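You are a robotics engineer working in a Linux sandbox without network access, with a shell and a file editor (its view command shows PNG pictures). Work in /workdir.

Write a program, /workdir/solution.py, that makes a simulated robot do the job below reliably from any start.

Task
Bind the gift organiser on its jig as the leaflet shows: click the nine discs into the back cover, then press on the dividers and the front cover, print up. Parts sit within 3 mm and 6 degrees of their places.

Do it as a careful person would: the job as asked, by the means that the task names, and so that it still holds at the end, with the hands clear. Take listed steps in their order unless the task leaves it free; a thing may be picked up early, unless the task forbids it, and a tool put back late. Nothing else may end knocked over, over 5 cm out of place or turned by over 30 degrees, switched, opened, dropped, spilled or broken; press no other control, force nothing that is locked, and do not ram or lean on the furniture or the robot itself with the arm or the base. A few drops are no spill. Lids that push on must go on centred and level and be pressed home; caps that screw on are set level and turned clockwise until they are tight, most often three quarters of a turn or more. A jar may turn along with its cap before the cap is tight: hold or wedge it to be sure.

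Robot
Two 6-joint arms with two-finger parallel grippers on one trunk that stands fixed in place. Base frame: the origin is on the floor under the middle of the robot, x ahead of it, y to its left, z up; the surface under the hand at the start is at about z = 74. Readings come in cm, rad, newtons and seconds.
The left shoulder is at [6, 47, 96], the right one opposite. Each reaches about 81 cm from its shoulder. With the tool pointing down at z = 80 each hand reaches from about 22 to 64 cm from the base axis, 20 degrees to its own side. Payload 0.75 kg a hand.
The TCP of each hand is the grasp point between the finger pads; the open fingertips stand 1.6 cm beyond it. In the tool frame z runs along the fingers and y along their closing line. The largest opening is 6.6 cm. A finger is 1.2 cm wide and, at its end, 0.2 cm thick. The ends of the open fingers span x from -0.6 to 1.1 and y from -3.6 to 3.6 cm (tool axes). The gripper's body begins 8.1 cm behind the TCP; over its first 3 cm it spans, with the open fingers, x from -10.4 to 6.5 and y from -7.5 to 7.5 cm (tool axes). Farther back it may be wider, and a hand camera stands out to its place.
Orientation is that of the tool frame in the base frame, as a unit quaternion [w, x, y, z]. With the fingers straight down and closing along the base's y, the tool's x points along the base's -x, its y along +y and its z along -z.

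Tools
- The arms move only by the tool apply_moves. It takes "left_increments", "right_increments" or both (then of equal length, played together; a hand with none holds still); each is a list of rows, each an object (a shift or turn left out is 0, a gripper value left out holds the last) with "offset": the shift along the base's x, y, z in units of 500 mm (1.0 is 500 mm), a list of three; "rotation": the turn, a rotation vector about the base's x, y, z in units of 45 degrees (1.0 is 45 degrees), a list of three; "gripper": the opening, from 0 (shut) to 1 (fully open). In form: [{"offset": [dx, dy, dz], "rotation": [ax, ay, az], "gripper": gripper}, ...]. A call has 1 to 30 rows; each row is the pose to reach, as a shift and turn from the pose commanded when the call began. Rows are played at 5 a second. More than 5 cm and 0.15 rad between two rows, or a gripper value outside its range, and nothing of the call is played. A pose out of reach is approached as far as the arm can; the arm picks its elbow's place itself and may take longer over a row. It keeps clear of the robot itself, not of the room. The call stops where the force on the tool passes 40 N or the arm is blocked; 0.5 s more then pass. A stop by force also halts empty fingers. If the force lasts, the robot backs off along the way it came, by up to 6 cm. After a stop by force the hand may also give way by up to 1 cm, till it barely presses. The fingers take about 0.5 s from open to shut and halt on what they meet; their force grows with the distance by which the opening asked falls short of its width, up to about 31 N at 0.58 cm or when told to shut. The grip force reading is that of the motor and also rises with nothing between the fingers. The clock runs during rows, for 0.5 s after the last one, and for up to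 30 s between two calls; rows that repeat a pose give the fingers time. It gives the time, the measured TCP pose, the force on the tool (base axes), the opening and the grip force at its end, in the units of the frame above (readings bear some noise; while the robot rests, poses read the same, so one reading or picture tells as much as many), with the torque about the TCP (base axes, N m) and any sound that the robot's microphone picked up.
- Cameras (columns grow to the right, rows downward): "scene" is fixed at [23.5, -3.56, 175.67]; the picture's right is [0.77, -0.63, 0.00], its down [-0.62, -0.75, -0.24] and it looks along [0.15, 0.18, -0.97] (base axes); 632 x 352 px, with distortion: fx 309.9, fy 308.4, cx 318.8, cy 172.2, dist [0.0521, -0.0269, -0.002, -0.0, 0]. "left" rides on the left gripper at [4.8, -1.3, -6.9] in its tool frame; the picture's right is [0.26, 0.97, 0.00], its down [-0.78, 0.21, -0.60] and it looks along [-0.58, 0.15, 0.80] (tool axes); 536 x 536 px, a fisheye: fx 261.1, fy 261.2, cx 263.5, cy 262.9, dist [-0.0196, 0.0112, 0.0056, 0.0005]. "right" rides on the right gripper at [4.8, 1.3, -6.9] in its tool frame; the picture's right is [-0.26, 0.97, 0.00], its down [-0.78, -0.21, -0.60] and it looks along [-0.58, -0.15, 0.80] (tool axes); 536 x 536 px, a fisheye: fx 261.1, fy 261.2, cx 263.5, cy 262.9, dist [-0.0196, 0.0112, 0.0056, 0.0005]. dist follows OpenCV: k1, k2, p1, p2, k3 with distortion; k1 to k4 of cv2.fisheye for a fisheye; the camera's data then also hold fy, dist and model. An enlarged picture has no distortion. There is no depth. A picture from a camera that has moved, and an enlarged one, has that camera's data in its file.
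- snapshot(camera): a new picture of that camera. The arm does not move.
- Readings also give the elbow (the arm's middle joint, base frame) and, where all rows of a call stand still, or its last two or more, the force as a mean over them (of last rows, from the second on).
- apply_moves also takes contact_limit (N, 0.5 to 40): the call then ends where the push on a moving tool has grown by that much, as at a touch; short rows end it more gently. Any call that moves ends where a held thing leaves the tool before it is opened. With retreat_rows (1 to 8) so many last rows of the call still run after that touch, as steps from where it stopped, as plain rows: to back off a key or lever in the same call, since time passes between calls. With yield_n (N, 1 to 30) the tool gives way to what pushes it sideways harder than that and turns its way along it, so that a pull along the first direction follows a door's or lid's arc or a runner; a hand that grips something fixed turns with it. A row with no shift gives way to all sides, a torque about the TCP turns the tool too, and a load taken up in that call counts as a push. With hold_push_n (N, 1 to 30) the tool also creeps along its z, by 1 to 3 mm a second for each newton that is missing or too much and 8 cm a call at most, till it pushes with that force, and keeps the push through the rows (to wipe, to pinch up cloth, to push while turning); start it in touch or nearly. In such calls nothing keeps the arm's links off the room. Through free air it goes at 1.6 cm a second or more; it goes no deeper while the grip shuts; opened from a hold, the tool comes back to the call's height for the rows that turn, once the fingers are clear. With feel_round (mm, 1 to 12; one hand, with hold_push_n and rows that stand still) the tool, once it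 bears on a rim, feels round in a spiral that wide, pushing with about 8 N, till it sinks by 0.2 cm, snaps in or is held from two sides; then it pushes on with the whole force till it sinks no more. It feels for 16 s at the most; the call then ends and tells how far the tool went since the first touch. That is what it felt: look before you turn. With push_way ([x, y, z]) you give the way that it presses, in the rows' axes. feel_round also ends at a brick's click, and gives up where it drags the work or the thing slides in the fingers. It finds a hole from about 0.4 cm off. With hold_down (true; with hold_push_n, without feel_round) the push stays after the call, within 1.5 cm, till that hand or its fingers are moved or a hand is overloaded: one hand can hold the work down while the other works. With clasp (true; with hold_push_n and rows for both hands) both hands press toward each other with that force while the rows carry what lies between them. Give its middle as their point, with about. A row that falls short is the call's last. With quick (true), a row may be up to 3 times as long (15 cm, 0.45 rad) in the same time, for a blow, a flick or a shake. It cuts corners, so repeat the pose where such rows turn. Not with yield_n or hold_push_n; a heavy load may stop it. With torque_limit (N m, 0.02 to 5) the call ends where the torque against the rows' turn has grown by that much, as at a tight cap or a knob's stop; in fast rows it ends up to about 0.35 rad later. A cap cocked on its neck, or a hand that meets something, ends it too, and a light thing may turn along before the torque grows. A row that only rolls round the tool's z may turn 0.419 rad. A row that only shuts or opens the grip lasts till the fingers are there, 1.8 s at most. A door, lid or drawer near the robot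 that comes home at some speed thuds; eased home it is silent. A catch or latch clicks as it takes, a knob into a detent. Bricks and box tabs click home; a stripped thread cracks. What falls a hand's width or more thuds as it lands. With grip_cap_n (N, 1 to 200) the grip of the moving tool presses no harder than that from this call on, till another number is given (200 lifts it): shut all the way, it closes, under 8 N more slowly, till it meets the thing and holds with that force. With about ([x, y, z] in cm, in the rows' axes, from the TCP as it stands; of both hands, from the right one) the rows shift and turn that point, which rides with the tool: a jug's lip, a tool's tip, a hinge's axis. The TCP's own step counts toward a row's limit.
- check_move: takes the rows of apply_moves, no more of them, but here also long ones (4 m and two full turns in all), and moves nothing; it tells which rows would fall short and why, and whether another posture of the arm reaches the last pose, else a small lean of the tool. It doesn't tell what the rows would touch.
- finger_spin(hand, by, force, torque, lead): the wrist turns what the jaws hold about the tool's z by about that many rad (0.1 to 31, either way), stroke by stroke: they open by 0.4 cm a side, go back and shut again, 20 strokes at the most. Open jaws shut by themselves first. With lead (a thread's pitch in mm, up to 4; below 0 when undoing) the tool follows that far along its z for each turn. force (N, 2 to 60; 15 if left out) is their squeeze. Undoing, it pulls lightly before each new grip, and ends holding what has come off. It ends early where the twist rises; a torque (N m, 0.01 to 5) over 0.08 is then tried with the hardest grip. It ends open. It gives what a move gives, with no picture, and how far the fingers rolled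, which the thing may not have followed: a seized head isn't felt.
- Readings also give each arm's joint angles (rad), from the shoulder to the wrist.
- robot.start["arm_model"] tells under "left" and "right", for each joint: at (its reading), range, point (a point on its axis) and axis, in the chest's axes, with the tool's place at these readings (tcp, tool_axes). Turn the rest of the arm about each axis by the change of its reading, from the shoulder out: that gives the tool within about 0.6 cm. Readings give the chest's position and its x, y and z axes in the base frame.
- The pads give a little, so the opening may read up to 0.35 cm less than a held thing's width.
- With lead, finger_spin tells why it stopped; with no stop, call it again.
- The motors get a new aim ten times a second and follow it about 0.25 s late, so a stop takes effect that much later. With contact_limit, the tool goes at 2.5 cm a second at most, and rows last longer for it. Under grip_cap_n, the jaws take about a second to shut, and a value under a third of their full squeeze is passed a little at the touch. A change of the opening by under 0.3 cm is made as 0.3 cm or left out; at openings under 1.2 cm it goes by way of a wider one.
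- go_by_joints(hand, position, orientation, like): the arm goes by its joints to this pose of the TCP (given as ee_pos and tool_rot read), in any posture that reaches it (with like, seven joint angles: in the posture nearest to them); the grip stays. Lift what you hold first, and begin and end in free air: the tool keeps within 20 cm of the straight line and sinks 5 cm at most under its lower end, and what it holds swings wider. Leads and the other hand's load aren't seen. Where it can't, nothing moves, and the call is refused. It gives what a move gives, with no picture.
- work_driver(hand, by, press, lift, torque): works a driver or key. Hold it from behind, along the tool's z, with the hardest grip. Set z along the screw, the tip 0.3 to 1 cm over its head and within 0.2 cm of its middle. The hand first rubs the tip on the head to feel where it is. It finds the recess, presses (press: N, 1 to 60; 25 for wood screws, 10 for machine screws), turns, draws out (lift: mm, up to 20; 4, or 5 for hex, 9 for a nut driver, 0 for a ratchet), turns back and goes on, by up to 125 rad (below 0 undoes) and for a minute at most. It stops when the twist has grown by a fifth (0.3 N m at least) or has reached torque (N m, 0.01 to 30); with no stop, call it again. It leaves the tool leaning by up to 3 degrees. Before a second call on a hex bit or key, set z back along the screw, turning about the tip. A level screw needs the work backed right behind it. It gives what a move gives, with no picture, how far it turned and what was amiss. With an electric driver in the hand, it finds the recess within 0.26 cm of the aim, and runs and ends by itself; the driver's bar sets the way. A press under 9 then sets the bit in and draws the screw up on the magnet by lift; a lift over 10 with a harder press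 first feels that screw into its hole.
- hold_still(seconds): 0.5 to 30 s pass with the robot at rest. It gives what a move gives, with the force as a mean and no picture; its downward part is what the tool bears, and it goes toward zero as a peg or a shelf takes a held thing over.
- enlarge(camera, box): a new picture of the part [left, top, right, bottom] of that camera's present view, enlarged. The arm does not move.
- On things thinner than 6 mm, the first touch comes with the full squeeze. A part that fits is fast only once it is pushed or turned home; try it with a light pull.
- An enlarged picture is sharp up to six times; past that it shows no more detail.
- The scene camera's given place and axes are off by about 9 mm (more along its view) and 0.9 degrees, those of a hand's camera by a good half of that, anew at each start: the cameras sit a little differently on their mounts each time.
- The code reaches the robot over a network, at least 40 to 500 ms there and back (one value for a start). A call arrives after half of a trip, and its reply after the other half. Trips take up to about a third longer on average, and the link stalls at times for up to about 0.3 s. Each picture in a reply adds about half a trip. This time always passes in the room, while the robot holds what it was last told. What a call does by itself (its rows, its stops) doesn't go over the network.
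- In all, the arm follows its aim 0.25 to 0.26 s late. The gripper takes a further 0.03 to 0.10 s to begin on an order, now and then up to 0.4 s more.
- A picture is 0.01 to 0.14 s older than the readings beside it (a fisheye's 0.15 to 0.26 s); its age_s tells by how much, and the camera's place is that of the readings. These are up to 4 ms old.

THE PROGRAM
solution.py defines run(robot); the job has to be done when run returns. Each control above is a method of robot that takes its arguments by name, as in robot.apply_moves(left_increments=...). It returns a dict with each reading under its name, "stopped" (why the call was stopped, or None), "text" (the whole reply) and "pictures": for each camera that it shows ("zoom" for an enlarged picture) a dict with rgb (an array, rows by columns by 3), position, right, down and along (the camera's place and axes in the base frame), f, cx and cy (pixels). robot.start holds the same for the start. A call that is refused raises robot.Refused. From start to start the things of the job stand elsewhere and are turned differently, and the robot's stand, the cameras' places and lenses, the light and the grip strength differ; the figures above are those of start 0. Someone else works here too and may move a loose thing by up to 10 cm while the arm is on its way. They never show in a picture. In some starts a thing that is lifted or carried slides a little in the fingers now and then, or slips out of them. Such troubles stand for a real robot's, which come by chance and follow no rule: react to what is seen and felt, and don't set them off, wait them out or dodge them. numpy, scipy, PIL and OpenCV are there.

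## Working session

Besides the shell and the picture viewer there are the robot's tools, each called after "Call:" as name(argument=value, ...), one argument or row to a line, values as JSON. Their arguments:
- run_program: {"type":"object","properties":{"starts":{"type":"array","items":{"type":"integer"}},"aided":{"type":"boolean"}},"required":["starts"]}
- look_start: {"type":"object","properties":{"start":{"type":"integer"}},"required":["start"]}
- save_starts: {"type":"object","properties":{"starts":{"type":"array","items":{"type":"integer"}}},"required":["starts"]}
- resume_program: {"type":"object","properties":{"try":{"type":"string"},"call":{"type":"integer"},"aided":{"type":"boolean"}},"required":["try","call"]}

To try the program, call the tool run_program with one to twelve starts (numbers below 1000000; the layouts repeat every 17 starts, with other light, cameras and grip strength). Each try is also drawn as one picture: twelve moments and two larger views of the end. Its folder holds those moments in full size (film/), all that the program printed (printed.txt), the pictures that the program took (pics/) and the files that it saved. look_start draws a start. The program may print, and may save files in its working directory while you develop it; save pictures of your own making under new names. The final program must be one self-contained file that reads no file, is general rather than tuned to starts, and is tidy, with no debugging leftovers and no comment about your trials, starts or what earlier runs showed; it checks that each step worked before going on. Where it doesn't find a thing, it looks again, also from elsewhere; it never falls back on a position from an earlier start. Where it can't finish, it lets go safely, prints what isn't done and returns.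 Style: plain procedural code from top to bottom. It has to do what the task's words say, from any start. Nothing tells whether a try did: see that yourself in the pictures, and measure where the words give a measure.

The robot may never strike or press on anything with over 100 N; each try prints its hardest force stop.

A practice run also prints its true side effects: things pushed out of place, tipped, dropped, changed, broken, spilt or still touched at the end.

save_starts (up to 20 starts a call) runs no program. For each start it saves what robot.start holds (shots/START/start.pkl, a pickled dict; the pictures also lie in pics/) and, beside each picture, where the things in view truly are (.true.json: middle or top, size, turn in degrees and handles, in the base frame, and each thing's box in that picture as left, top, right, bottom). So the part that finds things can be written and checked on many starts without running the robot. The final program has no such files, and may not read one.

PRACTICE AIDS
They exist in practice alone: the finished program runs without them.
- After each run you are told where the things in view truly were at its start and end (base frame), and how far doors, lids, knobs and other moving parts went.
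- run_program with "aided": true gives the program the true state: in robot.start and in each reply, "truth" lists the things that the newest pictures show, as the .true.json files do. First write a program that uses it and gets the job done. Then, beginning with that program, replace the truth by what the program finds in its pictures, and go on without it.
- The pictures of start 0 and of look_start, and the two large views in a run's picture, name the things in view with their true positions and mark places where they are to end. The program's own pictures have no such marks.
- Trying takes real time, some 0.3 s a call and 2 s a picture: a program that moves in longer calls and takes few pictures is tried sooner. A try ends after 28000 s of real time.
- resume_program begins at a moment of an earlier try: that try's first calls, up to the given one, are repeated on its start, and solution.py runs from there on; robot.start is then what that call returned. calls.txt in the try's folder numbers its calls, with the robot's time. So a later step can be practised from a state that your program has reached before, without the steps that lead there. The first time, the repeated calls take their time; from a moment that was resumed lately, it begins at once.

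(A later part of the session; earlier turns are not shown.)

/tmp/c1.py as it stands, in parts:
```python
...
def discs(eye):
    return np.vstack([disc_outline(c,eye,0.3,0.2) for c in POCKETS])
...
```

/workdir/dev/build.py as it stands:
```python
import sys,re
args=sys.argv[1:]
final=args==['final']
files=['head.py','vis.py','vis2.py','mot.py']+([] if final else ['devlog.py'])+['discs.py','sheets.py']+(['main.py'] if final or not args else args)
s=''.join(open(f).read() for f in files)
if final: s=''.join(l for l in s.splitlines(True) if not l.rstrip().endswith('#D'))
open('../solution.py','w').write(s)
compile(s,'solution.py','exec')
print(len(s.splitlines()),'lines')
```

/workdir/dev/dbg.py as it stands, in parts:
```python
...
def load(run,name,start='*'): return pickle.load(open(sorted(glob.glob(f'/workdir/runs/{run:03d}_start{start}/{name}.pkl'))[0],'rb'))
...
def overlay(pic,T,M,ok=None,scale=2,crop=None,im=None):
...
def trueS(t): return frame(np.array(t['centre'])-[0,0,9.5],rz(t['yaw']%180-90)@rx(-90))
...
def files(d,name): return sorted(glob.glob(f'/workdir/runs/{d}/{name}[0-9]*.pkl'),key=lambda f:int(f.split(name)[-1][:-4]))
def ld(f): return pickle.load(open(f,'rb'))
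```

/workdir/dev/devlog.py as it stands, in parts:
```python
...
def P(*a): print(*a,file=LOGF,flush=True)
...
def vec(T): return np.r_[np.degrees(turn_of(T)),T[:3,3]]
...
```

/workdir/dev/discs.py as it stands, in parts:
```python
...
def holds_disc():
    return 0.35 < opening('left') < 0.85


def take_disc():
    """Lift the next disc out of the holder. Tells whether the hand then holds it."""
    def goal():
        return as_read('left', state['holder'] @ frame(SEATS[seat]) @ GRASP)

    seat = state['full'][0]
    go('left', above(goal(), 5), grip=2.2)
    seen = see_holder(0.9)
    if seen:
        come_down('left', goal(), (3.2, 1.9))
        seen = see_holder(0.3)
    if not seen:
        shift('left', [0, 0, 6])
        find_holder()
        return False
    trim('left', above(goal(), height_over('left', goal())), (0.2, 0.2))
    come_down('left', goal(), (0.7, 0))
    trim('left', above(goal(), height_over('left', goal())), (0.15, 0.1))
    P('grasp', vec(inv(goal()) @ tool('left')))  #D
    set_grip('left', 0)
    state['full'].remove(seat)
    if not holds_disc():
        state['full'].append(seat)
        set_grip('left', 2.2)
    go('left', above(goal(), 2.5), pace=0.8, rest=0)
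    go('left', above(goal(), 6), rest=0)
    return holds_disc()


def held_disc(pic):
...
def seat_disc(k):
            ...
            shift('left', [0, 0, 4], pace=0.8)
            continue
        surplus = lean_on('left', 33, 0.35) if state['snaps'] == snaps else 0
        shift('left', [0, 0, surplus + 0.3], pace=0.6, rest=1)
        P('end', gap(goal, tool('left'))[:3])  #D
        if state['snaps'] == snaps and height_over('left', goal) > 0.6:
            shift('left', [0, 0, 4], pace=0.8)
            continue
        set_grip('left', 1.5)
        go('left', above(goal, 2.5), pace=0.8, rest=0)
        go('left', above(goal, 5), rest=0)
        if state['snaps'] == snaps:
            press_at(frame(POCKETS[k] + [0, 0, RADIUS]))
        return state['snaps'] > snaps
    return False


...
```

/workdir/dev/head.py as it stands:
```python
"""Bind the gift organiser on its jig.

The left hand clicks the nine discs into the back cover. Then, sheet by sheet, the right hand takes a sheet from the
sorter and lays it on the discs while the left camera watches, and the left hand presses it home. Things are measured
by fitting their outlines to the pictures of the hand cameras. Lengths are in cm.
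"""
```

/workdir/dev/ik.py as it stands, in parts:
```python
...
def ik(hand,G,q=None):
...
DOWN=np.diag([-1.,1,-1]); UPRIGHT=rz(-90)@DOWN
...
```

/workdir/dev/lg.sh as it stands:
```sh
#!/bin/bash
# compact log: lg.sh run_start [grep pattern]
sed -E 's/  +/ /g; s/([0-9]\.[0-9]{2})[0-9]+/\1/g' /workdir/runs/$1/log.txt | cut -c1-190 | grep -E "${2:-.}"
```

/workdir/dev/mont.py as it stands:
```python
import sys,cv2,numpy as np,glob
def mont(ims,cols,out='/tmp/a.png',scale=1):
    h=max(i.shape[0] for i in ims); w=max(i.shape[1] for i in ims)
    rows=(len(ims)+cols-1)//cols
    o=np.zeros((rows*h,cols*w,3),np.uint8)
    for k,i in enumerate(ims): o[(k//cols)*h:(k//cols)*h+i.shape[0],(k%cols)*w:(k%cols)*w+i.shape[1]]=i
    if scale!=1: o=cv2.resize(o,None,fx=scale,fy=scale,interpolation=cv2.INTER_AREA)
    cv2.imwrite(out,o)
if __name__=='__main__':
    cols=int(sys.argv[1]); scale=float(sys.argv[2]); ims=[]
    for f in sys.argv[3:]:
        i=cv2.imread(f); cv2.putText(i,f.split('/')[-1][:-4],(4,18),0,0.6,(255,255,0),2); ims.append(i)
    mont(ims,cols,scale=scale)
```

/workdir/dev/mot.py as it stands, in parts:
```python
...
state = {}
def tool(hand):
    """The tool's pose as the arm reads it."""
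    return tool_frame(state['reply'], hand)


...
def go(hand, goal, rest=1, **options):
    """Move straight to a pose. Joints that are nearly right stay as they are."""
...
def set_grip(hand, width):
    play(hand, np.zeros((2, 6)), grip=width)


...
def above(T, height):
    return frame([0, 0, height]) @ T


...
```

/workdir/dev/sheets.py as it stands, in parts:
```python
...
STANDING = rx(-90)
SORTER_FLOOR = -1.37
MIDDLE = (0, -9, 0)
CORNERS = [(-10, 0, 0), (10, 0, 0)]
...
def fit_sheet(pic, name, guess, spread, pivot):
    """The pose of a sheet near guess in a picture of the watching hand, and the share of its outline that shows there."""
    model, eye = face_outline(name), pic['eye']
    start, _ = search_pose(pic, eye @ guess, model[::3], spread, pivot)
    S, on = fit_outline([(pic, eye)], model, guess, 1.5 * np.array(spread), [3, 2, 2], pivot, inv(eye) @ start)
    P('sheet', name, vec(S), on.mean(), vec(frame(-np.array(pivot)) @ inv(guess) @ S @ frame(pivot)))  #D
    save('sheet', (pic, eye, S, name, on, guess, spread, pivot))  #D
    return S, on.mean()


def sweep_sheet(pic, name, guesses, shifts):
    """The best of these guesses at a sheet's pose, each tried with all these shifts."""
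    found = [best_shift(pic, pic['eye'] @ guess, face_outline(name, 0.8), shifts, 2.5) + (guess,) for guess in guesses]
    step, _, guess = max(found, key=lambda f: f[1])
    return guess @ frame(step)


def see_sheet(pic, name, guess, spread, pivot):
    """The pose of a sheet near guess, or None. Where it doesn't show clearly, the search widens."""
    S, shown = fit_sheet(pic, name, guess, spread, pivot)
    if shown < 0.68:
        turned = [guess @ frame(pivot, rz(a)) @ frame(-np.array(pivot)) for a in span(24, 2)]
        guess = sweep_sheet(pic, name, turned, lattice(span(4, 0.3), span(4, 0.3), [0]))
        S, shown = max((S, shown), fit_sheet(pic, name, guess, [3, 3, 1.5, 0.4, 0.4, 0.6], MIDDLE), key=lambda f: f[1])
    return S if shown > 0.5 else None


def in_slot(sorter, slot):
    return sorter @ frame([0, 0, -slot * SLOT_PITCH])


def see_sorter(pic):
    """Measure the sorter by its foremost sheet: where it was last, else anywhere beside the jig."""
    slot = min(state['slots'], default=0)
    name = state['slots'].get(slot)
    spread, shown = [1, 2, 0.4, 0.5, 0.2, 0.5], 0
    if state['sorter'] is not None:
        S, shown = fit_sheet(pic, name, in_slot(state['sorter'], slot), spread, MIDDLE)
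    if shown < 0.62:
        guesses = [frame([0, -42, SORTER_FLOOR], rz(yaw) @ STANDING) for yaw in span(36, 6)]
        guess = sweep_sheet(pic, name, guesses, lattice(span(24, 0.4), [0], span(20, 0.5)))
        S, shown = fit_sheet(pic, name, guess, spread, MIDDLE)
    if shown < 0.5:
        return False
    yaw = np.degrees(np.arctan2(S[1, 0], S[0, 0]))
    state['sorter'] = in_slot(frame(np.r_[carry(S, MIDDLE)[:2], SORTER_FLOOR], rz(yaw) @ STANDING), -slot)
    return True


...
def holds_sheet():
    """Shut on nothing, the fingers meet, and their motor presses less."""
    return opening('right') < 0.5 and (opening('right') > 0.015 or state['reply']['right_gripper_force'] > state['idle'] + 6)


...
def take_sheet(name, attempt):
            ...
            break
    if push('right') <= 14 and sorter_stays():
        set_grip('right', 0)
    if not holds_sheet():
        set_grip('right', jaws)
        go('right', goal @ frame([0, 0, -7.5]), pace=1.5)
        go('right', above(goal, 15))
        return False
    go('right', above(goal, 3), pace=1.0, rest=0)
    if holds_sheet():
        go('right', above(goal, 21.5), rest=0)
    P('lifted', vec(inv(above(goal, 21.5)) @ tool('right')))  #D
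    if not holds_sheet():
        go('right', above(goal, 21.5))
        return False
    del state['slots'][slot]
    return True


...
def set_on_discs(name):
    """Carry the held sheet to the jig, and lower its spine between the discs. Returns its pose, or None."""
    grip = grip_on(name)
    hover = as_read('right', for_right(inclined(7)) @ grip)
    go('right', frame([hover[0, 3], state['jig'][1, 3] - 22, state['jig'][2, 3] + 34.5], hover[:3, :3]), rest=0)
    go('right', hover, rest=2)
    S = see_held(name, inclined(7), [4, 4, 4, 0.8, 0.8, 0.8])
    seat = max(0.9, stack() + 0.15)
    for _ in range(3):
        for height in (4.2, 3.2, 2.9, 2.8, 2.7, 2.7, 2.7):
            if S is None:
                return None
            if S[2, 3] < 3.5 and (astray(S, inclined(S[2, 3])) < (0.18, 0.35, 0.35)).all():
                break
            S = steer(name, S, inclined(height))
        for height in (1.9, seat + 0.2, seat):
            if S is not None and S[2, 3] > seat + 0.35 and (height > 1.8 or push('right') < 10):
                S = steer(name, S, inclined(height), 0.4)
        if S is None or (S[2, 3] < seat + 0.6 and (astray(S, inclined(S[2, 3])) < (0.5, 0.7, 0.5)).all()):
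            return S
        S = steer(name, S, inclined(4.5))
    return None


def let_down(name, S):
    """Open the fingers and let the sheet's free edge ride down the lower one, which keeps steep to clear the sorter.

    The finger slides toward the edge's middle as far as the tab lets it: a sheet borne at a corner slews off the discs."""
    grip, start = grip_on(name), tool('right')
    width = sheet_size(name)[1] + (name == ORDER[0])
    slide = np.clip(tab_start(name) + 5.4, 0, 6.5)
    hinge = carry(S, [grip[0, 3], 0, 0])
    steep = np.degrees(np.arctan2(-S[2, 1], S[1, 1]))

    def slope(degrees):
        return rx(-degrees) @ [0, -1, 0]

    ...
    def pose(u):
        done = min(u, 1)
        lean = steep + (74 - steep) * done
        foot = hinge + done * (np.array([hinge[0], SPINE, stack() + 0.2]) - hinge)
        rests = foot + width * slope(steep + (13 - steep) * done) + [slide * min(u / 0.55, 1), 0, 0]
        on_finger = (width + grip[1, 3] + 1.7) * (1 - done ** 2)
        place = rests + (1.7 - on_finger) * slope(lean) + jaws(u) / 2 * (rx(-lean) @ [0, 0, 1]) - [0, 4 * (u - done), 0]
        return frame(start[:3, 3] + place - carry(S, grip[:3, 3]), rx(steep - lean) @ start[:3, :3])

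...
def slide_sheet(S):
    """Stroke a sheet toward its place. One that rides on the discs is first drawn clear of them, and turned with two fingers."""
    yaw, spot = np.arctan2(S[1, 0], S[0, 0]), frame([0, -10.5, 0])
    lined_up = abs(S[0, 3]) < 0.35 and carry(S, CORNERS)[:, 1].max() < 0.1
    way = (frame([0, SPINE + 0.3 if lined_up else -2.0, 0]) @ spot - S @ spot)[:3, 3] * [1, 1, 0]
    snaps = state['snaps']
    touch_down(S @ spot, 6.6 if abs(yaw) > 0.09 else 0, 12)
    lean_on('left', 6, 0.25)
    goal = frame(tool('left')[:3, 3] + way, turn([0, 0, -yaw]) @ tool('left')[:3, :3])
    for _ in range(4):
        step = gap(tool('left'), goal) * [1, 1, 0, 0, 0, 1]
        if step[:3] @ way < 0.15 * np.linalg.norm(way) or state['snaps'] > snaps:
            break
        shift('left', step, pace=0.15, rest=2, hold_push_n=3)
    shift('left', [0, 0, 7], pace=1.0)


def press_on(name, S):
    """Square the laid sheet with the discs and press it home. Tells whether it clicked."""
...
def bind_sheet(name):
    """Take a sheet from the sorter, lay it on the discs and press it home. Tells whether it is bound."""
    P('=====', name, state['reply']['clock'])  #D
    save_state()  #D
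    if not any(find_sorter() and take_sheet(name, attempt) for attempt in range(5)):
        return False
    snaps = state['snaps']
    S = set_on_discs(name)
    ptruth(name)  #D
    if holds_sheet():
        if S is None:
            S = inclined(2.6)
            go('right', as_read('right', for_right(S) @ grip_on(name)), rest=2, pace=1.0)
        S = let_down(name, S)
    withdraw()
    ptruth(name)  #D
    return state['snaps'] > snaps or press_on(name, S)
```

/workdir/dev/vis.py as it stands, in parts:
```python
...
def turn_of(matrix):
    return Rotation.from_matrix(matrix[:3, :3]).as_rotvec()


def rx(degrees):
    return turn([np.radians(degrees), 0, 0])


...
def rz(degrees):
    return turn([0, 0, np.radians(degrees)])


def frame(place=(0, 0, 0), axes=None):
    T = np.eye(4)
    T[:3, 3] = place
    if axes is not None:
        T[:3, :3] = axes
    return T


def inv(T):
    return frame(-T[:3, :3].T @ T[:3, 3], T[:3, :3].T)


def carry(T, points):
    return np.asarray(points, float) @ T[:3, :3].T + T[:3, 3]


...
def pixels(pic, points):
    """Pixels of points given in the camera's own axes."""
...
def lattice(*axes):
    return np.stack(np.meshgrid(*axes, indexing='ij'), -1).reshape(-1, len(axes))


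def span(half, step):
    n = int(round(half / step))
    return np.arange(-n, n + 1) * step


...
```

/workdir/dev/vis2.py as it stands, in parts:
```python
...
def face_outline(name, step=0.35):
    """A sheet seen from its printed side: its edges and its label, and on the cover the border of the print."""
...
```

```bash
cd /workdir/dev && cat > t.py <<'EOF'
from dbg import *
ims=[]
for d,which in (('028_start5',0),('028_start12',1),('027_start3',-1),('028_start7',3)):
    fs=[ld(f) for f in files(d,'sheet')]
    fs=[f for f in fs if f[3]=='floral']
    if which==-1: which=int(np.argmin([f[4].mean() if abs(np.degrees(turn_of(f[2]))[0]+58)<8 else 1 for f in fs]))
    pic,eye,S,name,on,guess,spread,pivot=fs[which]
    M=face_outline(name)
    uv=pixels(pic,carry(eye@S,M[:,:3])); c=uv.mean(0).astype(int); h=int(np.abs(uv-c).max()+12)
    sc=max(2,int(300/h))
    im=overlay(pic,eye@S,M,on[0],scale=sc,crop=(max(c[0]-h,0),max(c[1]-h,0),c[0]+h,c[1]+h))
    ims.append(cv2.resize(im,(600,600),interpolation=cv2.INTER_AREA)); print(d,on.mean(),h)
cv2.imwrite('/tmp/a.png',np.vstack([np.hstack(ims[:2]),np.hstack(ims[2:])]))
EOF
python3 t.py
```

```text
028_start5 0.5559006211180124 73
028_start12 0.6180124223602484 68
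027_start3 0.5760869565217391 146
028_start7 0.639751552795031 157
```

View /tmp/a.png

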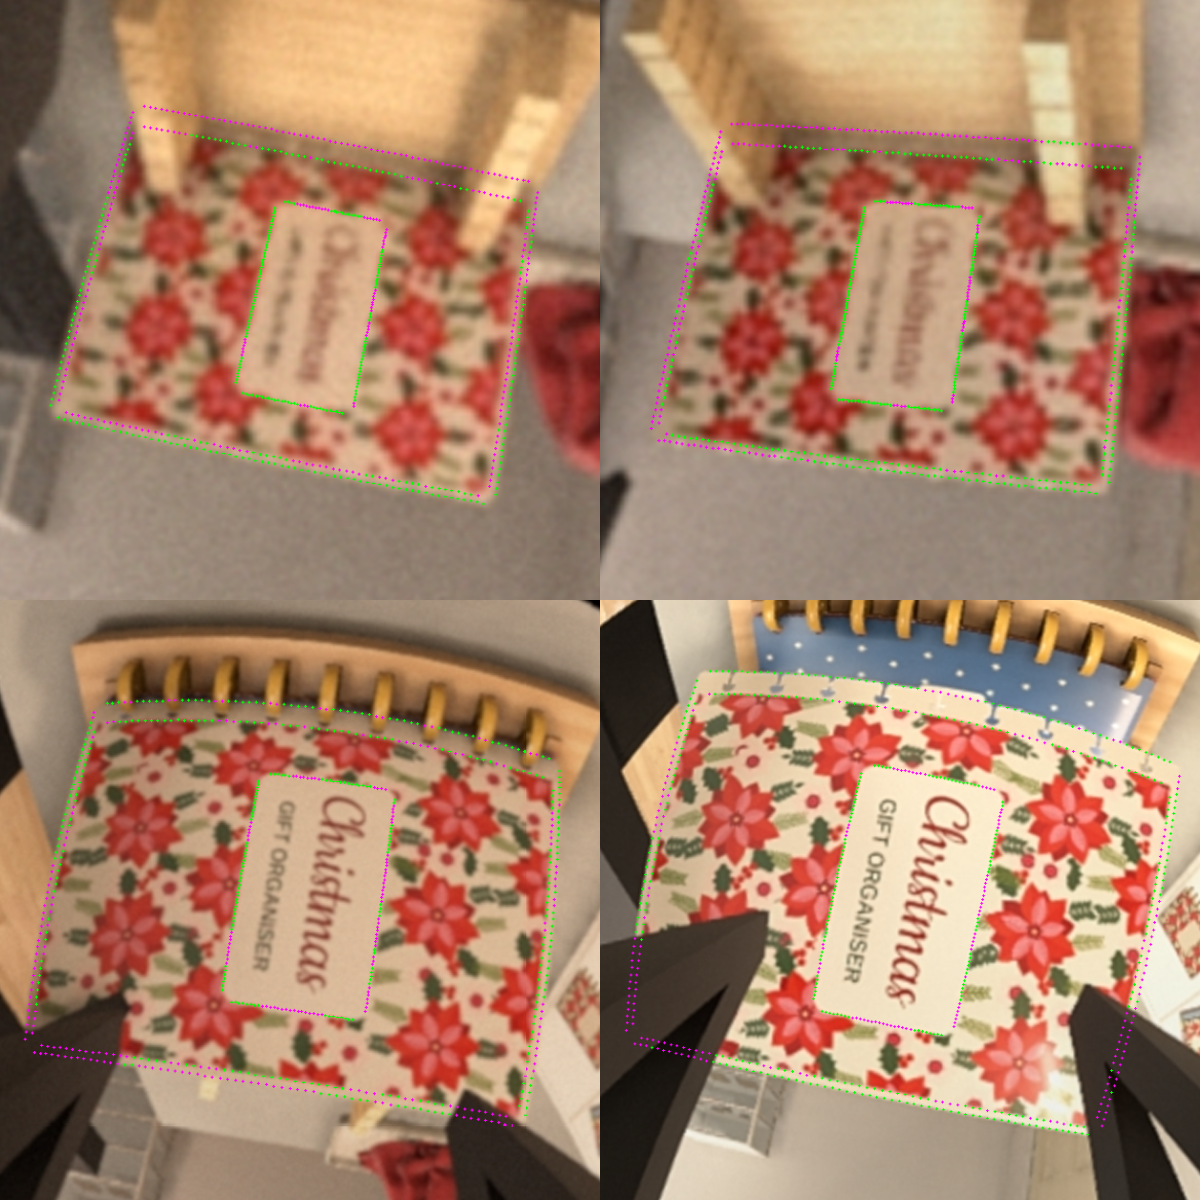

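```bash
cd /workdir/dev && cat > st3.py <<'EOF'
import sys,glob,re,collections
import numpy as np
D=collections.defaultdict(list)
for d in sorted(glob.glob('/workdir/runs/%s_start*'%sys.argv[1])):
    for l in open(d+'/log.txt'):
        if l.startswith('sheet'):
            v=[float(x) for x in l.split('[')[1].split(']')[0].split()]; s=float(l.split(']')[1].split()[0])
            D[('sorter' if v[0]<-75 else 'held' if v[0]<-30 else 'laid',l.split()[1])].append((round(s,2),d.split('start')[-1]))
for k in sorted(D):
    v=sorted(D[k]); print(k,len(v),'med',v[len(v)//2][0],' '.join('%.2f(%s)'%a for a in v[:6]))
EOF
python3 st3.py '02[78]'; ./lg.sh 028_start9 | awk '/===== green/,0' | head -50 | cut -c1-150
```

```text
('held', 'blue') 56 med 0.83 0.79(1) 0.79(11) 0.79(12) 0.79(5) 0.79(5) 0.80(3)
('held', 'floral') 58 med 0.66 0.58(3) 0.58(3) 0.58(3) 0.59(3) 0.60(3) 0.60(3)
('held', 'green') 60 med 0.86 0.75(5) 0.77(3) 0.79(20) 0.79(3) 0.79(3) 0.80(1)
('held', 'pink') 57 med 0.87 0.76(5) 0.80(20) 0.81(11) 0.82(1) 0.83(12) 0.83(2)
('held', 'purple') 58 med 0.83 0.70(5) 0.74(3) 0.77(12) 0.78(1) 0.78(2) 0.78(2)
('held', 'yellow') 58 med 0.9 0.83(7) 0.84(5) 0.84(5) 0.85(1) 0.85(20) 0.85(8)
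('laid', 'blue') 37 med 0.92 0.65(11) 0.66(11) 0.85(7) 0.86(8) 0.87(12) 0.89(11)
('laid', 'floral') 8 med 0.77 0.71(3) 0.71(5) 0.72(7) 0.75(2) 0.77(6) 0.80(1)
('laid', 'green') 38 med 0.88 0.58(9) 0.58(9) 0.58(9) 0.58(9) 0.58(9) 0.59(9)
('laid', 'pink') 11 med 0.95 0.92(7) 0.94(0) 0.94(1) 0.95(12) 0.95(2) 0.95(20)
('laid', 'purple') 11 med 0.84 0.81(12) 0.81(2) 0.83(0) 0.83(3) 0.84(11) 0.84(5)
('laid', 'yellow') 11 med 0.97 0.96(1) 0.96(3) 0.97(0) 0.97(11) 0.97(12) 0.97(2)
('sorter', 'None') 13 med 0.89 0.56(3) 0.84(12) 0.85(6) 0.86(0) 0.87(1) 0.87(11)
('sorter', 'blue') 33 med 0.92 0.88(6) 0.90(1) 0.90(12) 0.90(2) 0.91(0) 0.91(12)
('sorter', 'floral') 66 med 0.59 0.35(3) 0.35(3) 0.52(12) 0.52(3) 0.52(3) 0.52(3)
('sorter', 'purple') 68 med 0.92 0.78(3) 0.80(6) 0.83(6) 0.84(12) 0.84(6) 0.84(6)
('sorter', 'yellow') 57 med 0.94 0.85(12) 0.85(6) 0.86(6) 0.87(0) 0.87(0) 0.87(0)
===== green 349.2
 351.6 l [-8.86 3.35 17.31] 9 g6.6 p [ 41.62 20.23 102.51] F [10.5, -6.5, -1.2] w 6.61 0.1 
watch [ 0.42 0.49 0.6 0. -0.07 -0.06] 0.86
sheet None [-91.27 -1.79 1.82 -1.26 -28.8 -1.27] 0.93 [-1.29 -2.29 0.02 -0.06 -0.1 -0.1 ]
likeness
 [[0. 0.69 0.1 0.27 0. 0.03]
 [0. 0.17 0.1 0.51 0.4 0.05]
 [0.31 0. 0.02 0.25 0.57 0.03]
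 [0.47 0. 0.4 0.08 0.12 0.05]
 [0.08 0. 0.63 0.08 0.06 0.23]
 [0.03 0. 0.23 0.02 0. 0.37]]
 358.1 r [ -7.54 22.15 -10.91] 10 g6.6 p [ 24.24 -16.32 100.89] F [0.6, -3.2, 1.2] w 6.58 0.1 
 359.5 r [ 0.41 0. -3.62] 4 p [ 24.55 -16.25 97.58] F [-0.8, 2.7, 5.3] w 6.58 0.1 
glance [-0.03 -0.01 0.03 0.01 -0.02 0.01]
sheet yellow [-91.19 -1.84 1.79 -1.26 -28.77 -1.3 ] 0.93 [-1.21 -0.01 -0. -0.02 -0.07 0.02]
corner [ 1.33 -0.87 0.52 -0.38 0.28 0.88] 0.58 lean 0.09 0.64
 364.5 r [ 0.26 -3.71 0.52] 4 g1.5 p [ 24.9 -19.84 97.4 ] F [0.9, 12.0, 0.5] w 1.54 0.1 
 366.3 r [ 1.32 0.09 -2.88] 6 p [ 26.2 -19.86 95.25] F [-1.4, 0.8, 5.7] w 1.54 0.1 
stage [ 0.42 -0.35 -0.74 0.22 -0.07 0.2 ]
 367.9 r [ 1.76 0.2 -1.49] 5 p [ 28. -19.68 93.83] F [-0.7, 2.3, 4.8] w 1.54 0.1 
stage [-0. 0.24 0.07 -0.08 -0.02 -0.02]
 369.4 r [ 1.22 0.12 -1.35] 4 p [ 29.19 -19.55 92.42] F [-1.3, 1.1, 5.3] w 1.54 0.0 
stage [ 0.06 0.35 -0.08 0.06 0.01 0.02]
 370.8 r [ 0.88 0.11 -0.75] 4 p [ 30.13 -19.38 91.87] F [-2.9, -1.4, 10.0] w 1.47 0.0 
stage [-0.25 -0.63 0.02 -0.23 0.11 -0.12]
glance [-0.02 -0.03 0.03 0.03 -0.02 0. ]
sheet yellow [-90.85 -1.64 1.69 -1.21 -28.7 -1.29] 0.94 [-0.86 0.18 0.05 0.07 -0.08 0.02]
 372.7 r [0. 0. 0.] 2 g0.0 p [ 30.16 -19.45 91.74] F [-1.1, -0.2, 8.6] w 0.03 29.2 
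 374.1 r [0. 0.3 4.13] 4 p [ 30. -19.48 94.24] F [1.3, -0.9, -8.3] w 0.03 28.8 
 375.9 r [ 0.05 -0.01 18.88] 6 p [ 30.29 -18.79 113.12] F [0.0, 0.1, -7.9] w 0.03 28.9 
lifted [-0.24 -0.01 -0.21 -0.18 0.69 0.21]
 378.5 r [ 0.88 14.94 -3.19] 7 p [ 31.05 -4.49 110.58] F [-0.1, -2.1, -1.7] w 0.0 22.7 stopped in row 7 (right hand): the held thing left the tool; th
 380.9 r [ -0.04 13.96 -13.71] 9 p [31.11 8.99 96.91] F [-4.0, -16.5, -0.7] w 0.0 23.4 
 T green budget divider [38.0, -15.4, 89.0] 93.0 113 [80.2, 97.7]
 382.5 r [ 0. -0.1 10.69] 4 p [ 31.21 9.58 105.13] F [0.5, -2.2, -7.0] w 0.0 23.0 
 384.8 r [ -1.77 -23.16 4.11] 8 g6.6 p [ 29.38 -13.6 111.53] F [3.4, 11.8, 4.6] w 6.58 0.0 
 T green budget divider [38.0, -15.4, 89.0] 93.0 113 [80.2, 97.7]
 386.3 l [-0.74 0.21 -0.84] 4 g6.6 p [ 40.89 20.62 101.37] F [13.0, -4.9, 2.1] w 6.61 0.0 
watch [ 0.43 0.5 0.69 0.03 -0.01 -0.08] 0.89
sheet green [-2.07 0.73 -0.61 0.11 -1.45 0.65] 0.58 [-2.07 0.73 -0.61 0.11 -1. 0.23]
sheet green [-1.98 0.78 -0.62 0.11 -1.44 0.69] 0.58 [-1.98 0.78 -0.62 -0.28 -0.08 0.58]
 390.8 l [ -1.37 -14.71 -17.39] 9 g0.0 p [39.19 6.18 84.86] F [-9.1, 10.9, 0.7] w 0.0 21.9 
 392.6 l [ 0.07 0.03 -3.22] 6 p [39.26 5.9 82.05] F [0.7, -2.4, 4.8] w 0.0 21.2 
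 394.0 l [ 0.09 0.09 -1.93] 4 p [39.38 6.04 80.08] F [0.1, 0.6, 4.0] w 0.0 21.3 
 395.2 l [ 0. 0. -0.25] 3 p [39.37 6.07 79.83] F [2.5, -1.5, 4.4] w 0.0 20.8 
 396.4 l [ 0. 0. -0.25] 3 p [39.4 6.1 79.59] F [-0.7, -0.1, 3.8] w 0.0 21.5 
 397.6 l [ 0. 0. -0.25] 3 p [39.39 6.12 79.32] F [-0.6, 0.1, 4.7] w 0.0 21.6 
 398.8 l [ 0. 0. -0.25] 3 p [39.41 6.11 79.04] F [-1.0, 0.1, 4.7] w 0.0 21.5 
 400.1 l [ 0. 0. -0.25] 3 p [39.41 6.13 78.79] F [-1.1, 1.2, 4.7] w 0.0 21.1 
 401.4 l [ 0. 0. -0.25] 3 p [39.43 6.12 78.48] F [-1.3, 0.9, 4.1] w 0.0 21.1 
```

```bash
cd /workdir/dev && ./lg.sh 028_start2 | awk '/=== DISC 8/,/===== green/' | tail -22 | cut -c1-170; ls ../runs/028_start2/film; cat st2.py
```

```text
jig [-0.47 -0.52 -0.21 39.38 18.12 76.89] 0.44 104
 => [39.33 18.13 76.99] skew [ 3.21 -2.57 -0.65]
held [-0. 0.01 -0.01 0.03 -0.08 -0.02] 0.81
hover [ 0.07 -0.13 2.61]
 421.5 l [-0.07 0.13 -1.01] 4 p [49.39 17.98 80.98] F [3.8, -3.0, 4.2] w 0.55 30.8 
 423.0 l [ 0.08 0.09 -0.01] 3 p [49.35 18.02 80.91] F [-0.1, -1.3, 4.3] w 0.55 30.8 
 424.5 l [ 0.09 0.02 -0.01] 3 p [49.44 18.01 80.68] F [5.3, -3.7, 3.8] w 0.55 31.0 
jig [-0.59 -0.24 0.11 39.32 18.1 76.83] 0.44 104
 => [39.31 18.16 76.87] skew [ 3.8 -2.33 -0.78]
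held [ 0. -0. -0. 0.01 -0.07 -0. ] 0.89
hover [-0.02 -0.07 1.4 ]
 427.1 l [ 0.04 0.16 -0.51] 5 p [49.54 18.08 80.39] F [2.6, -2.6, 4.4] w 0.55 30.9 
 429.1 l [-0.03 0.05 -0.71] 6 p [49.48 18.27 79.63] F [-1.1, -0.3, 4.3] w 0.55 31.1 
at [0.02 0.19 0.35]
 430.8 l [ 0. 0. -0.35] 4 p [49.52 18.27 79.39] F [4.1, -1.5, 4.3] w 0.55 30.9 
 432.6 l [ 0. 0. -0.35] 4 p [49.59 18.2 79.28] F [-0.5, -0.6, 8.5] w 0.55 31.1 heard: snap
 434.1 l [0. 0. 0.65] 3 p [49.53 18.16 79.22] F [-2.5, 1.2, 1.6] w 0.55 31.1 
end [ 0.07 0.08 -0.06]
 435.6 l [0. 0. 0.] 2 g1.5 p [49.29 18.3 79.22] F [-7.8, 4.1, 2.0] w 1.56 0.1 
 437.7 l [ 0.37 -0.45 3.6 ] 5 p [49.23 18.32 80.54] F [5.1, -2.6, -6.9] w 1.56 0.1 
 439.1 l [ 0.48 -0.46 4. ] 3 p [49.79 17.85 84.29] F [-2.0, 0.8, -7.2] w 1.56 0.1 
===== green 439.1
00_0s.png
01_45s.png
02_106s.png
03_167s.png
04_260s.png
05_398s.png
06_550s.png
07_631s.png
08_707s.png
09_788s.png
10_915s.png
11_957s.png
import sys,glob,re
import numpy as np
np.set_printoptions(precision=2,suppress=True,linewidth=200)
def nums(s): return np.array([float(x) for x in re.findall(r'-?\d+\.?\d*(?:e-?\d+)?',s)])
for d in sorted(glob.glob('/workdir/runs/%s_start*'%sys.argv[1])):
    t=open(d+'/log.txt').read(); out=[]
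    for part in t.split('===== ')[0].split('=== DISC ')[1:]:
        h=[nums(l)[4:6] for l in part.split('\n') if l.startswith('held')]
        if h: out.append('%.1f,%.1f'%tuple(h[0])+('>%.1f,%.1f'%tuple(h[-1]) if np.abs(h[0]-h[-1]).max()>.25 else ''))
        else: out.append('--')
    o2=[]
    for part in t.split('===== ')[1:]:
        if '\nlifted' not in part: continue
        seg=part.split('\nlifted')[1].split('\nlaid')[0]
        r=[nums(l.split('[')[2]) for l in seg.split('\n') if l.startswith('sheet')]
        for i,x in enumerate(r):
            if (i and (np.abs(x[:3]).max()>1.5 or np.abs(x[3:]).max()>.4)) or np.abs(x[:3]).max()>3 or np.abs(x[3:]).max()>1.5: o2.append('%s%d %s'%(part[:2],i,x))
    print(d.split('_')[-1][5:].rjust(3),' '.join(out),*o2,sep='\n      ')
```

```bash
cd /workdir/dev && cat > t.py <<'EOF'
from ik import *
def grip_on(half=11.75,width=18): return frame([3.75 - half, 1.3 - width, 0], rz(-45) @ rx(90) @ DOWN)
for i in range(17):
    t=json.load(open(glob.glob(f'/workdir/shots/{i}/pics/*scene.true.json')[0]))
    t=t if isinstance(t,list) else t.get('things',t)
    d={x['name'].split()[0]:x for x in t}
    c=d['red']['centre']; J=frame([c[0],c[1]+9.95,76.57])
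    out=[]
    for n in ('green','pink'):
        if n not in d: continue
        G=trueS(d[n])@grip_on()
        out+=[ik('right',frame([0,0,h])@G)[2] for h in (26,)]
    H=J@frame([0,-.45,7],rx(-58))@grip_on()
    for y,z in ((-22,34.5),(-22,39.5),(-24,40)):
        q,e,r=ik('right',frame([H[0,3],J[1,3]+y,76.57+z],H[:3,:3])); out.append(r+100*(e>.1))
    print(i,np.round(out,1),round(d['yellow']['centre'][1]-J[1,3],1))
EOF
python3 t.py
```

```text
Traceback (most recent call last):
  File "/workdir/dev/t.py", line 7, in <module>
    c=d['red']['centre']; J=frame([c[0],c[1]+9.95,76.57])
      ~^^^^^^^
KeyError: 'red'
```

```bash
cd /workdir/dev && cat > t.py <<'EOF'
from ik import *
def grip_on(half=11.75,width=18): return frame([3.75 - half, 1.3 - width, 0], rz(-45) @ rx(90) @ DOWN)
for i in range(17):
    d={}
    for f in glob.glob(f'/workdir/shots/{i}/pics/*.true.json'):
        t=json.load(open(f)); t=t if isinstance(t,list) else t.get('things',t)
        d.update({x['name'].split()[0]:x for x in t})
    if 'red' not in d: 
        out=[]
        for n in ('green','pink'):
            if n in d: out+=[ik('right',frame([0,0,26])@trueS(d[n])@grip_on())[2]]
        print(i,np.round(out,1),d['green']['centre']); continue
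    c=d['red']['centre']; J=frame([c[0],c[1]+9.95,76.57])
    out=[]
    for n in ('green','pink'):
        if n not in d: continue
        G=trueS(d[n])@grip_on()
        out+=[ik('right',frame([0,0,h])@G)[2] for h in (26,)]
    print(i,np.round(out,1),J[:2,3])
for x in (39.4,49.4):
  for jy in (17.75,22.75):
    J=frame([x,jy,76.57]); H=J@frame([0,-.45,7],rx(-58))@grip_on(); out=[]
    for y,z in ((-22,34.5),(-22,39.5),(-25,40),(-28,40)):
        q,e,r=ik('right',frame([H[0,3],J[1,3]+y,76.57+z],H[:3,:3])); out.append(r+100*(e>.1))
    print(x,jy,np.round(out,1),H[:3,3]-J[:3,3])
EOF
python3 t.py
```

```text
0 [41.6 40.3] [43.6, -14.5, 84.7]
1 [43.8 42.2] [42.8, -15.2, 84.7]
2 [41.1 39.6] [39.4  17.75]
3 [43.6 42.2] [50.4, -20.8, 84.7]
4 [39.9 39. ] [43.4, -15.7, 84.7]
5 [40.  38.5] [39.4  17.75]
6 [37.9 36.8] [39.4  17.75]
7 [39.8 38.5] [44.4  17.75]
8 [39.4 38.1] [39.4  17.75]
9 [38.9 37.7] [39.4  17.75]
10 [41.6 40.1] [39.1, -15.6, 84.7]
11 [38.5 37.4] [39.8, -19.4, 84.7]
12 [37.1 36.1] [ 62.5  -35.65]
13 [43.1 41.5] [39.3, -15.5, 84.7]
14 [43.5 42. ] [43.9, -15.4, 84.7]
15 [39.9 38.6] [41.4, -20.8, 84.7]
16 [38.9 37.7] [39.4  17.75]
39.4 17.75 [38.9 41.4 40.  38.4] [-8.    -9.3   21.162]
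39.4 22.75 [42.  44.3 42.8 41.1] [-8.    -9.3   21.162]
49.4 17.75 [41.6 43.9 42.6 41.1] [-8.    -9.3   21.162]
49.4 22.75 [44.5 46.7 45.2 43.6] [-8.    -9.3   21.162]
```

```bash
cd /workdir/dev && ./lg.sh 027_start3 | awk '/===== green/,0' | grep -E '^sheet None|^watch' | head -4;  ./lg.sh 027_start3 | awk '/===== floral/,0' | grep -E '^sheet|^corner|^watch' | head -24 | cut -c1-110
```

```text
watch [ 0.18 -0.44 0.68 -0.39 0.15 -0.17] 0.59
sheet None [-88.35 -13.79 13.94 2.01 -30.57 -1.39] 0.55 [ 0.87 -5.7 0. -0.05 0.02 0.62]
watch [ 0.77 -1.5 1.82 -0.1 0.37 0.23] 0.85
sheet None [-90.66 6.95 -7.1 2.36 -30. -1.33] 0.94 [-0.86 2.92 -0.14 -0.13 -0.04 0.32]
watch [ 0.55 -1.64 1.42 -0.05 0.51 0.26] 0.97
sheet floral [-90.53 6.04 -6.81 0.21 -44.5 -1.13] 0.55 [-0.66 -0.9 -0.54 0.1 -0.24 0.25]
sheet floral [-90.29 4.46 -5.48 0.21 -44.58 -1.18] 0.52 [-0.39 6.32 -0.65 0.12 -0.19 0.98]
sheet floral [-90.44 5.71 -6.37 0.16 -44.44 -1.11] 0.58 [-0.57 1.36 -0.45 -0.04 -0.26 0.17]
sheet floral [-90.42 4.49 -5.36 0.16 -44.61 -1.18] 0.56 [-0.51 6.26 -0.55 0.08 -0.19 0.98]
corner [0.94 2.89 0.13 0.71 0.01 0.47] 0.53 lean -0.01 0.54
sheet floral [-90.26 5.58 -6. 0.1 -44.48 -1.1 ] 0.54 [-0.38 1.1 -0.29 -0.02 -0.27 0.11]
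sheet floral [-90.28 -12.74 12.18 -0.08 -45.73 -1.37] 0.34 [-0.95 2.16 -0.21 -0.05 -0. 0.13]
watch [ 0.58 -1.59 1.47 -0.01 0.49 0.25] 0.94
sheet floral [-90.61 5.25 -6.08 0.21 -44.55 -1.17] 0.52 [-0.71 0.94 -0.57 0.05 -0.2 0.1 ]
sheet floral [-90.33 4.15 -5.16 0.21 -44.67 -1.22] 0.51 [-0.42 5.92 -0.64 0.11 -0.15 0.9 ]
sheet floral [-90.39 5.15 -6.1 0.19 -44.5 -1.13] 0.55 [-0.49 1.24 -0.63 -0.03 -0.24 0.18]
sheet floral [-90.13 4.17 -5.3 0.19 -44.61 -1.18] 0.54 [-0.22 6.03 -0.72 0.08 -0.19 0.93]
corner [-0.73 1.36 -0.69 -0.61 -0.03 0.73] 0.65 lean -0.01 0.64
sheet floral [-90.07 5.38 -5.86 0.14 -44.47 -1.09] 0.54 [-0.18 1.13 -0.32 0. -0.28 0.13]
sheet floral [-89.72 -14.37 14.04 -0.07 -45.73 -1.33] 0.35 [-0.56 -0.07 -0.12 -0.04 -0.04 0.06]
watch [ 0.6 -1.53 1.42 -0.02 0.52 0.21] 0.96
sheet floral [-90.12 5.49 -6.07 0.17 -44.36 -1.08] 0.60 [-0.23 1.32 -0.38 0. -0.29 0.26]
sheet floral [-89.88 4.57 -5.29 0.16 -44.44 -1.12] 0.58 [ 0.02 6.28 -0.45 0.09 -0.25 1.06]
sheet floral [-90.44 5.55 -6.26 0.16 -44.44 -1.15] 0.56 [-0.55 1.23 -0.48 -0. -0.22 0.09]
sheet floral [-90.19 4.44 -5.31 0.15 -44.57 -1.21] 0.54 [-0.29 6.2 -0.56 0.06 -0.16 0.98]
corner [-0.61 -0.23 0.49 0.13 -0.01 0.13] 0.64 lean -0.01 0.64
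sheet floral [-90.4 5.57 -6.22 0.15 -44.44 -1.11] 0.53 [-0.52 1.29 -0.44 0.01 -0.26 0.17]
sheet floral [-89.99 4.47 -5.08 0.12 -44.55 -1.17] 0.52 [-0.09 6.08 -0.39 0.06 -0.2 0.96]
```

```bash
cd /workdir/dev && for d in ../runs/02[78]_start*; do echo -n "$(basename $d) "; grep '^watch' $d/log.txt | sed -E 's/.*\] //' | cut -c1-4 | sort | head -4 | tr '\n' ' '; echo -n ' | jig '; grep '^jig' $d/log.txt | sed -E 's/.*\] //' | cut -c1-4 | sort | head -5 | tr '\n' ' '; echo -n ' | holder '; grep '^holder' $d/log.txt | sed -E 's/.*\] //' | cut -c1-4 | sort | head -3 | tr '\n' ' '; echo -n '| held '; grep '^held' $d/log.txt | sed -E 's/.*\] //' | cut -c1-4 | sort | head -3 | tr '\n' ' ';echo -n '| corner '; grep '^corner' $d/log.txt | sed -E 's/.* //' | cut -c1-4 | sort | head -2 | tr '\n' ' '; echo; done
cat > t.py <<'EOF'
from dbg import *
pic,T,model,on,C=ld(files('027_start3','watch')[0])
a=overlay(pic,T,model,on[0],scale=2,crop=(60,20,460,400))
pic,T,model,on,C=ld(files('027_start3','watch')[1])
b=overlay(pic,T,model,on[0],scale=2,crop=(60,20,460,400))
cv2.imwrite('/tmp/a.png',np.hstack([a,b]))
EOF
python3 t.py
```

```text
027_start3 0.59 0.83 0.85 0.94  | jig 0.47 0.47 0.48 0.48 0.48  | holder 0.51 0.56 0.56 | held 0.56 0.63 0.63 | corner 0.54 0.57 
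027_start8 0.80 0.91 0.96 0.96  | jig 0.41 0.47 0.48 0.54 0.55  | holder 0.52 0.56 0.57 | held 0.89 0.91 0.91 | corner 0.52 0.54 
028_start0 0.88 0.96 0.97 0.97  | jig 0.48 0.54 0.55 0.55 0.58  | holder 0.55 0.57 0.61 | held 0.74 0.84 0.84 | corner 0.45 0.60 
028_start1 0.87 0.89 0.94 0.96  | jig 0.43 0.5  0.50 0.53 0.55  | holder 0.53 0.54 0.58 | held 0.78 0.81 0.86 | corner 0.43 0.58 
028_start10  | jig 0.31 0.31 0.32 0.32 0.32  | holder 0.50 0.53 0.53 | held 0.65 0.67 0.67 | corner 
028_start11 0.74 0.83 0.83 0.83  | jig 0.41 0.5  0.50 0.55 0.58  | holder 0.52 0.56 0.63 | held 0.84 0.84 0.84 | corner 0.56 0.59 
028_start12 0.82 0.83 0.83 0.83  | jig 0.43 0.49 0.51 0.55 0.56  | holder 0.51 0.55 0.59 | held 0.70 0.72 0.75 | corner 0.49 0.51 
028_start2 0.75 0.75 0.92 0.92  | jig 0.44 0.44 0.46 0.51 0.54  | holder 0.48 0.49 0.51 | held 0.81 0.81 0.81 | corner 0.48 0.55 
028_start20 0.83 0.83 0.83 0.83  | jig 0.36 0.39 0.39 0.41 0.46  | holder 0.50 0.52 0.52 | held 0.78 0.78 0.81 | corner 0.52 0.55 
028_start4  | jig 0.84 0.86  | holder | held | corner 
028_start5 0.80 0.83 0.87 0.88  | jig 0.39 0.44 0.47 0.52 0.54  | holder 0.51 0.54 0.57 | held 0.45 0.56 0.56 | corner 0.51 0.58 
028_start6 0.89 0.97 0.98 0.98  | jig 0.43 0.50 0.52 0.52 0.56  | holder 0.55 0.57 0.60 | held 0.66 0.66 0.69 | corner 0.55 0.56 
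028_start7 0.84 0.87 0.87 0.89  | jig 0.43 0.48 0.50 0.54 0.56  | holder 0.48 0.48 0.50 | held 0.73 0.89 0.92 | corner 0.54 0.56 
028_start9 0.86 0.86 0.87 0.87  | jig 0.43 0.47 0.48 0.49 0.50  | holder 0.53 0.53 0.59 | held 0.78 0.80 0.83 | corner 0.64 
```

View /tmp/a.png

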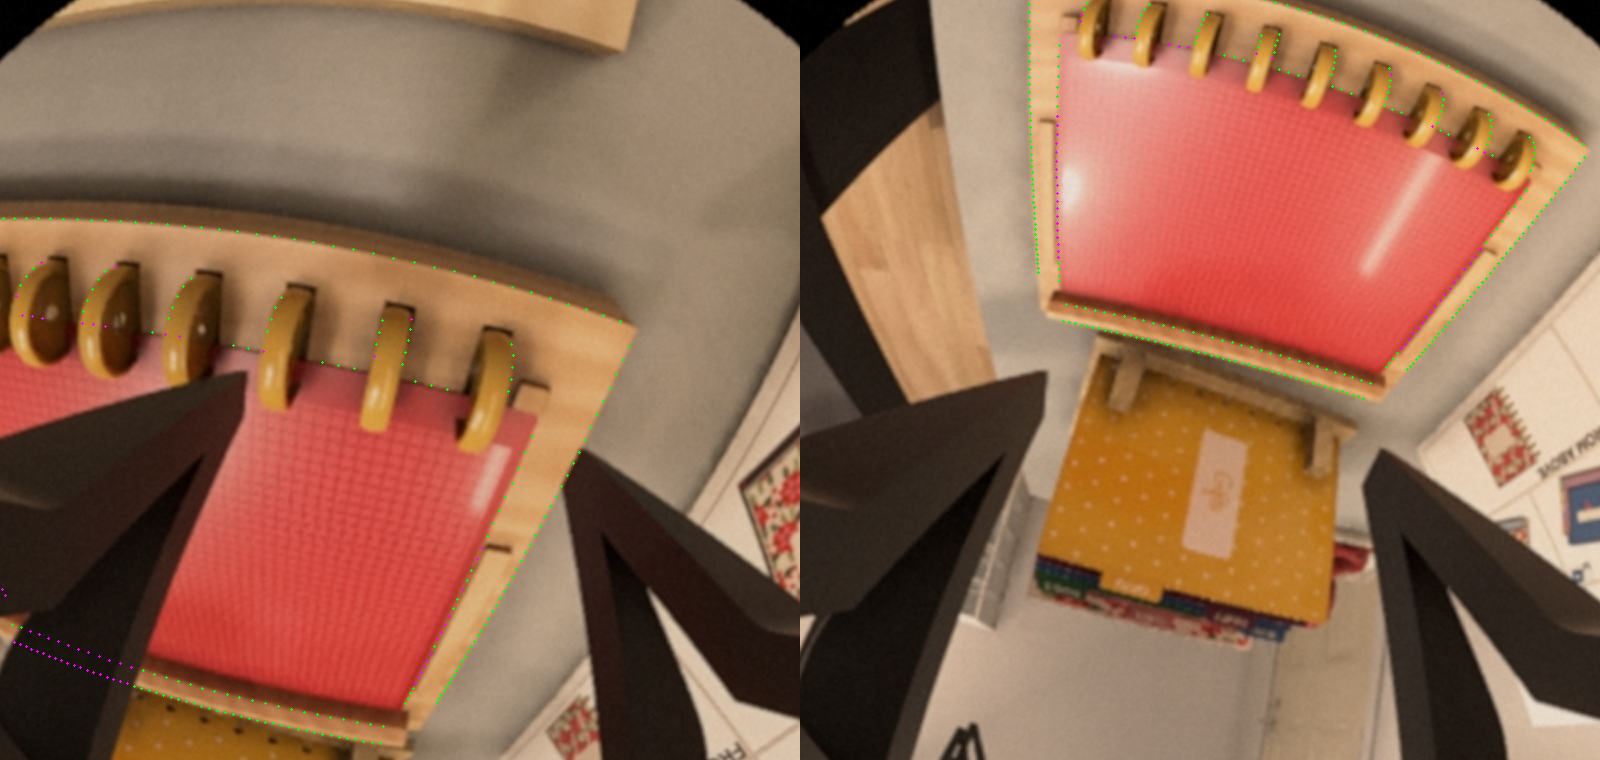

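```bash
cd /workdir/dev && python3 - <<'EOF'
import re
s=open('sheets.py').read()
def rep(a,b):
    global s
    assert s.count(a)==1,(s.count(a),a)
    s=s.replace(a,b)
rep('''    """The pose of a sheet near guess in a picture of the watching hand, and the share of its outline that shows there."""
''','''    """The pose of a sheet near guess in a picture of the watching hand, and the share of its outline that shows there.

    The cover's label and border show only where a flower touches them, so less is asked of it."""
''')
rep('''    return S, on.mean()
''','''    return S, on.mean() / (0.76 if name == 'floral' else 1)
''')
rep('''    if shown < 0.68:
        turned''','''    if shown < 0.74:
        turned''')
rep("    return S if shown > 0.5 else None","    return S if shown > 0.63 else None")
rep('''    if shown < 0.62:
        guesses = [frame([0, -42, SORTER_FLOOR], rz(yaw) @ STANDING) for yaw in span(36, 6)]
        guess = sweep_sheet(pic, name, guesses, lattice(span(24, 0.4), [0], span(20, 0.5)))
        S, shown = fit_sheet(pic, name, guess, spread, MIDDLE)
    if shown < 0.5:
''','''    if shown < 0.68:
        guesses = [frame([0, -42, SORTER_FLOOR], rz(yaw) @ STANDING) for yaw in span(36, 6)]
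        T = sweep_sheet(pic, name, guesses, lattice(span(24, 0.4), [0], span(20, 0.5)))
        for _ in range(3):
            T, clear = fit_sheet(pic, name, upright(T), spread, MIDDLE)
        if clear > shown + 0.06:
            S, shown = T, clear
    if shown < 0.6:
''')
rep('''    yaw = np.degrees(np.arctan2(S[1, 0], S[0, 0]))
    state['sorter'] = in_slot(frame(np.r_[carry(S, MIDDLE)[:2], SORTER_FLOOR], rz(yaw) @ STANDING), -slot)
''','''    state['sorter'] = in_slot(upright(S), -slot)
''')
rep('''def see_sorter(pic):''','''def upright(S):
    """The pose nearest to S of a sheet that stands in the sorter."""
    return frame(np.r_[carry(S, MIDDLE)[:2], SORTER_FLOOR], rz(np.degrees(np.arctan2(S[1, 0], S[0, 0]))) @ STANDING)


def see_sorter(pic):''')
rep('''    go('right', above(goal, 3), pace=1.0, rest=0)
    if holds_sheet():
        go('right', above(goal, 21.5), rest=0)
    P('lifted', vec(inv(above(goal, 21.5)) @ tool('right')))  #D
    if not holds_sheet():
        go('right', above(goal, 21.5))
        return False
''','''    lifted = above(goal, 26 if slot > min(state['slots']) else 21.5)
    go('right', above(goal, 3), pace=1.0, rest=0)
    if holds_sheet():
        go('right', lifted, rest=0)
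    P('lifted', vec(inv(lifted) @ tool('right')))  #D
    if not holds_sheet():
        go('right', lifted, grip=jaws)
        return False
''')
rep('''    go('right', frame([hover[0, 3], state['jig'][1, 3] - 22, state['jig'][2, 3] + 34.5], hover[:3, :3]), rest=0)
    go('right', hover, rest=2)
''','''    go('right', frame([hover[0, 3], state['jig'][1, 3] - 22, tool('right')[2, 3] - 1], hover[:3, :3]), rest=0)
    if holds_sheet():
        go('right', hover, rest=2)
''')
rep('''    The finger slides toward the edge's middle as far as the tab lets it: a sheet borne at a corner slews off the discs."""''',
'''    The finger slides toward the edge's middle as far as the tab lets it: a sheet borne at a corner slews off the discs.
    It lets go while the sheet still slopes well: a flatter one clings to the pad and is drawn off the discs."""''')
rep("(13 - steep)","(27 - steep)")
rep('''    yaw, spot = np.arctan2(S[1, 0], S[0, 0]), frame([0, -10.5, 0])
    lined_up = abs(S[0, 3]) < 0.35 and carry(S, CORNERS)[:, 1].max() < 0.1
''','''    yaw = np.arctan2(S[1, 0], S[0, 0])
    lined_up = abs(S[0, 3]) < 0.35 and carry(S, CORNERS)[:, 1].max() < 0.1
    spot = frame([0, -16.5 if lined_up and carry(S, CORNERS)[:, 1].min() < -1.3 else -10.5, 0])
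''')
rep('''    """Stroke a sheet toward its place. One that rides on the discs is first drawn clear of them, and turned with two fingers."""''',
'''    """Stroke a sheet toward its place. One that rides on the discs is first drawn clear of them, and turned with two fingers.

    One that lies clear of them is stroked near its free edge, so that its spine doesn't dig into the sheet under it."""''')
rep('''    return state['snaps'] > snaps or press_on(name, S)''','''    return state['snaps'] > snaps or press_on(name, S)''')
open('sheets.py','w').write(s)

s=open('discs.py').read()
rep("        set_grip('left', 1.5)\n","        set_grip('left', 1.9)\n")
rep('''    set_grip('left', 0)
    state['full'].remove(seat)
    if not holds_disc():
        state['full'].append(seat)
        set_grip('left', 2.2)
    go('left', above(goal(), 2.5), pace=0.8, rest=0)
    go('left', above(goal(), 6), rest=0)
    return holds_disc()
''','''    set_grip('left', 0)
    for height, pace in ((2.5, 0.8), (6, 3.5)):
        if not holds_disc():
            set_grip('left', 2.2)
        go('left', above(goal(), height), pace=pace, rest=0)
    state['full'].remove(seat)
    if not holds_disc():
        state['full'].append(seat)
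    return holds_disc()
''')
open('discs.py','w').write(s)
EOF
python3 build.py
```

```text
1354 lines
```

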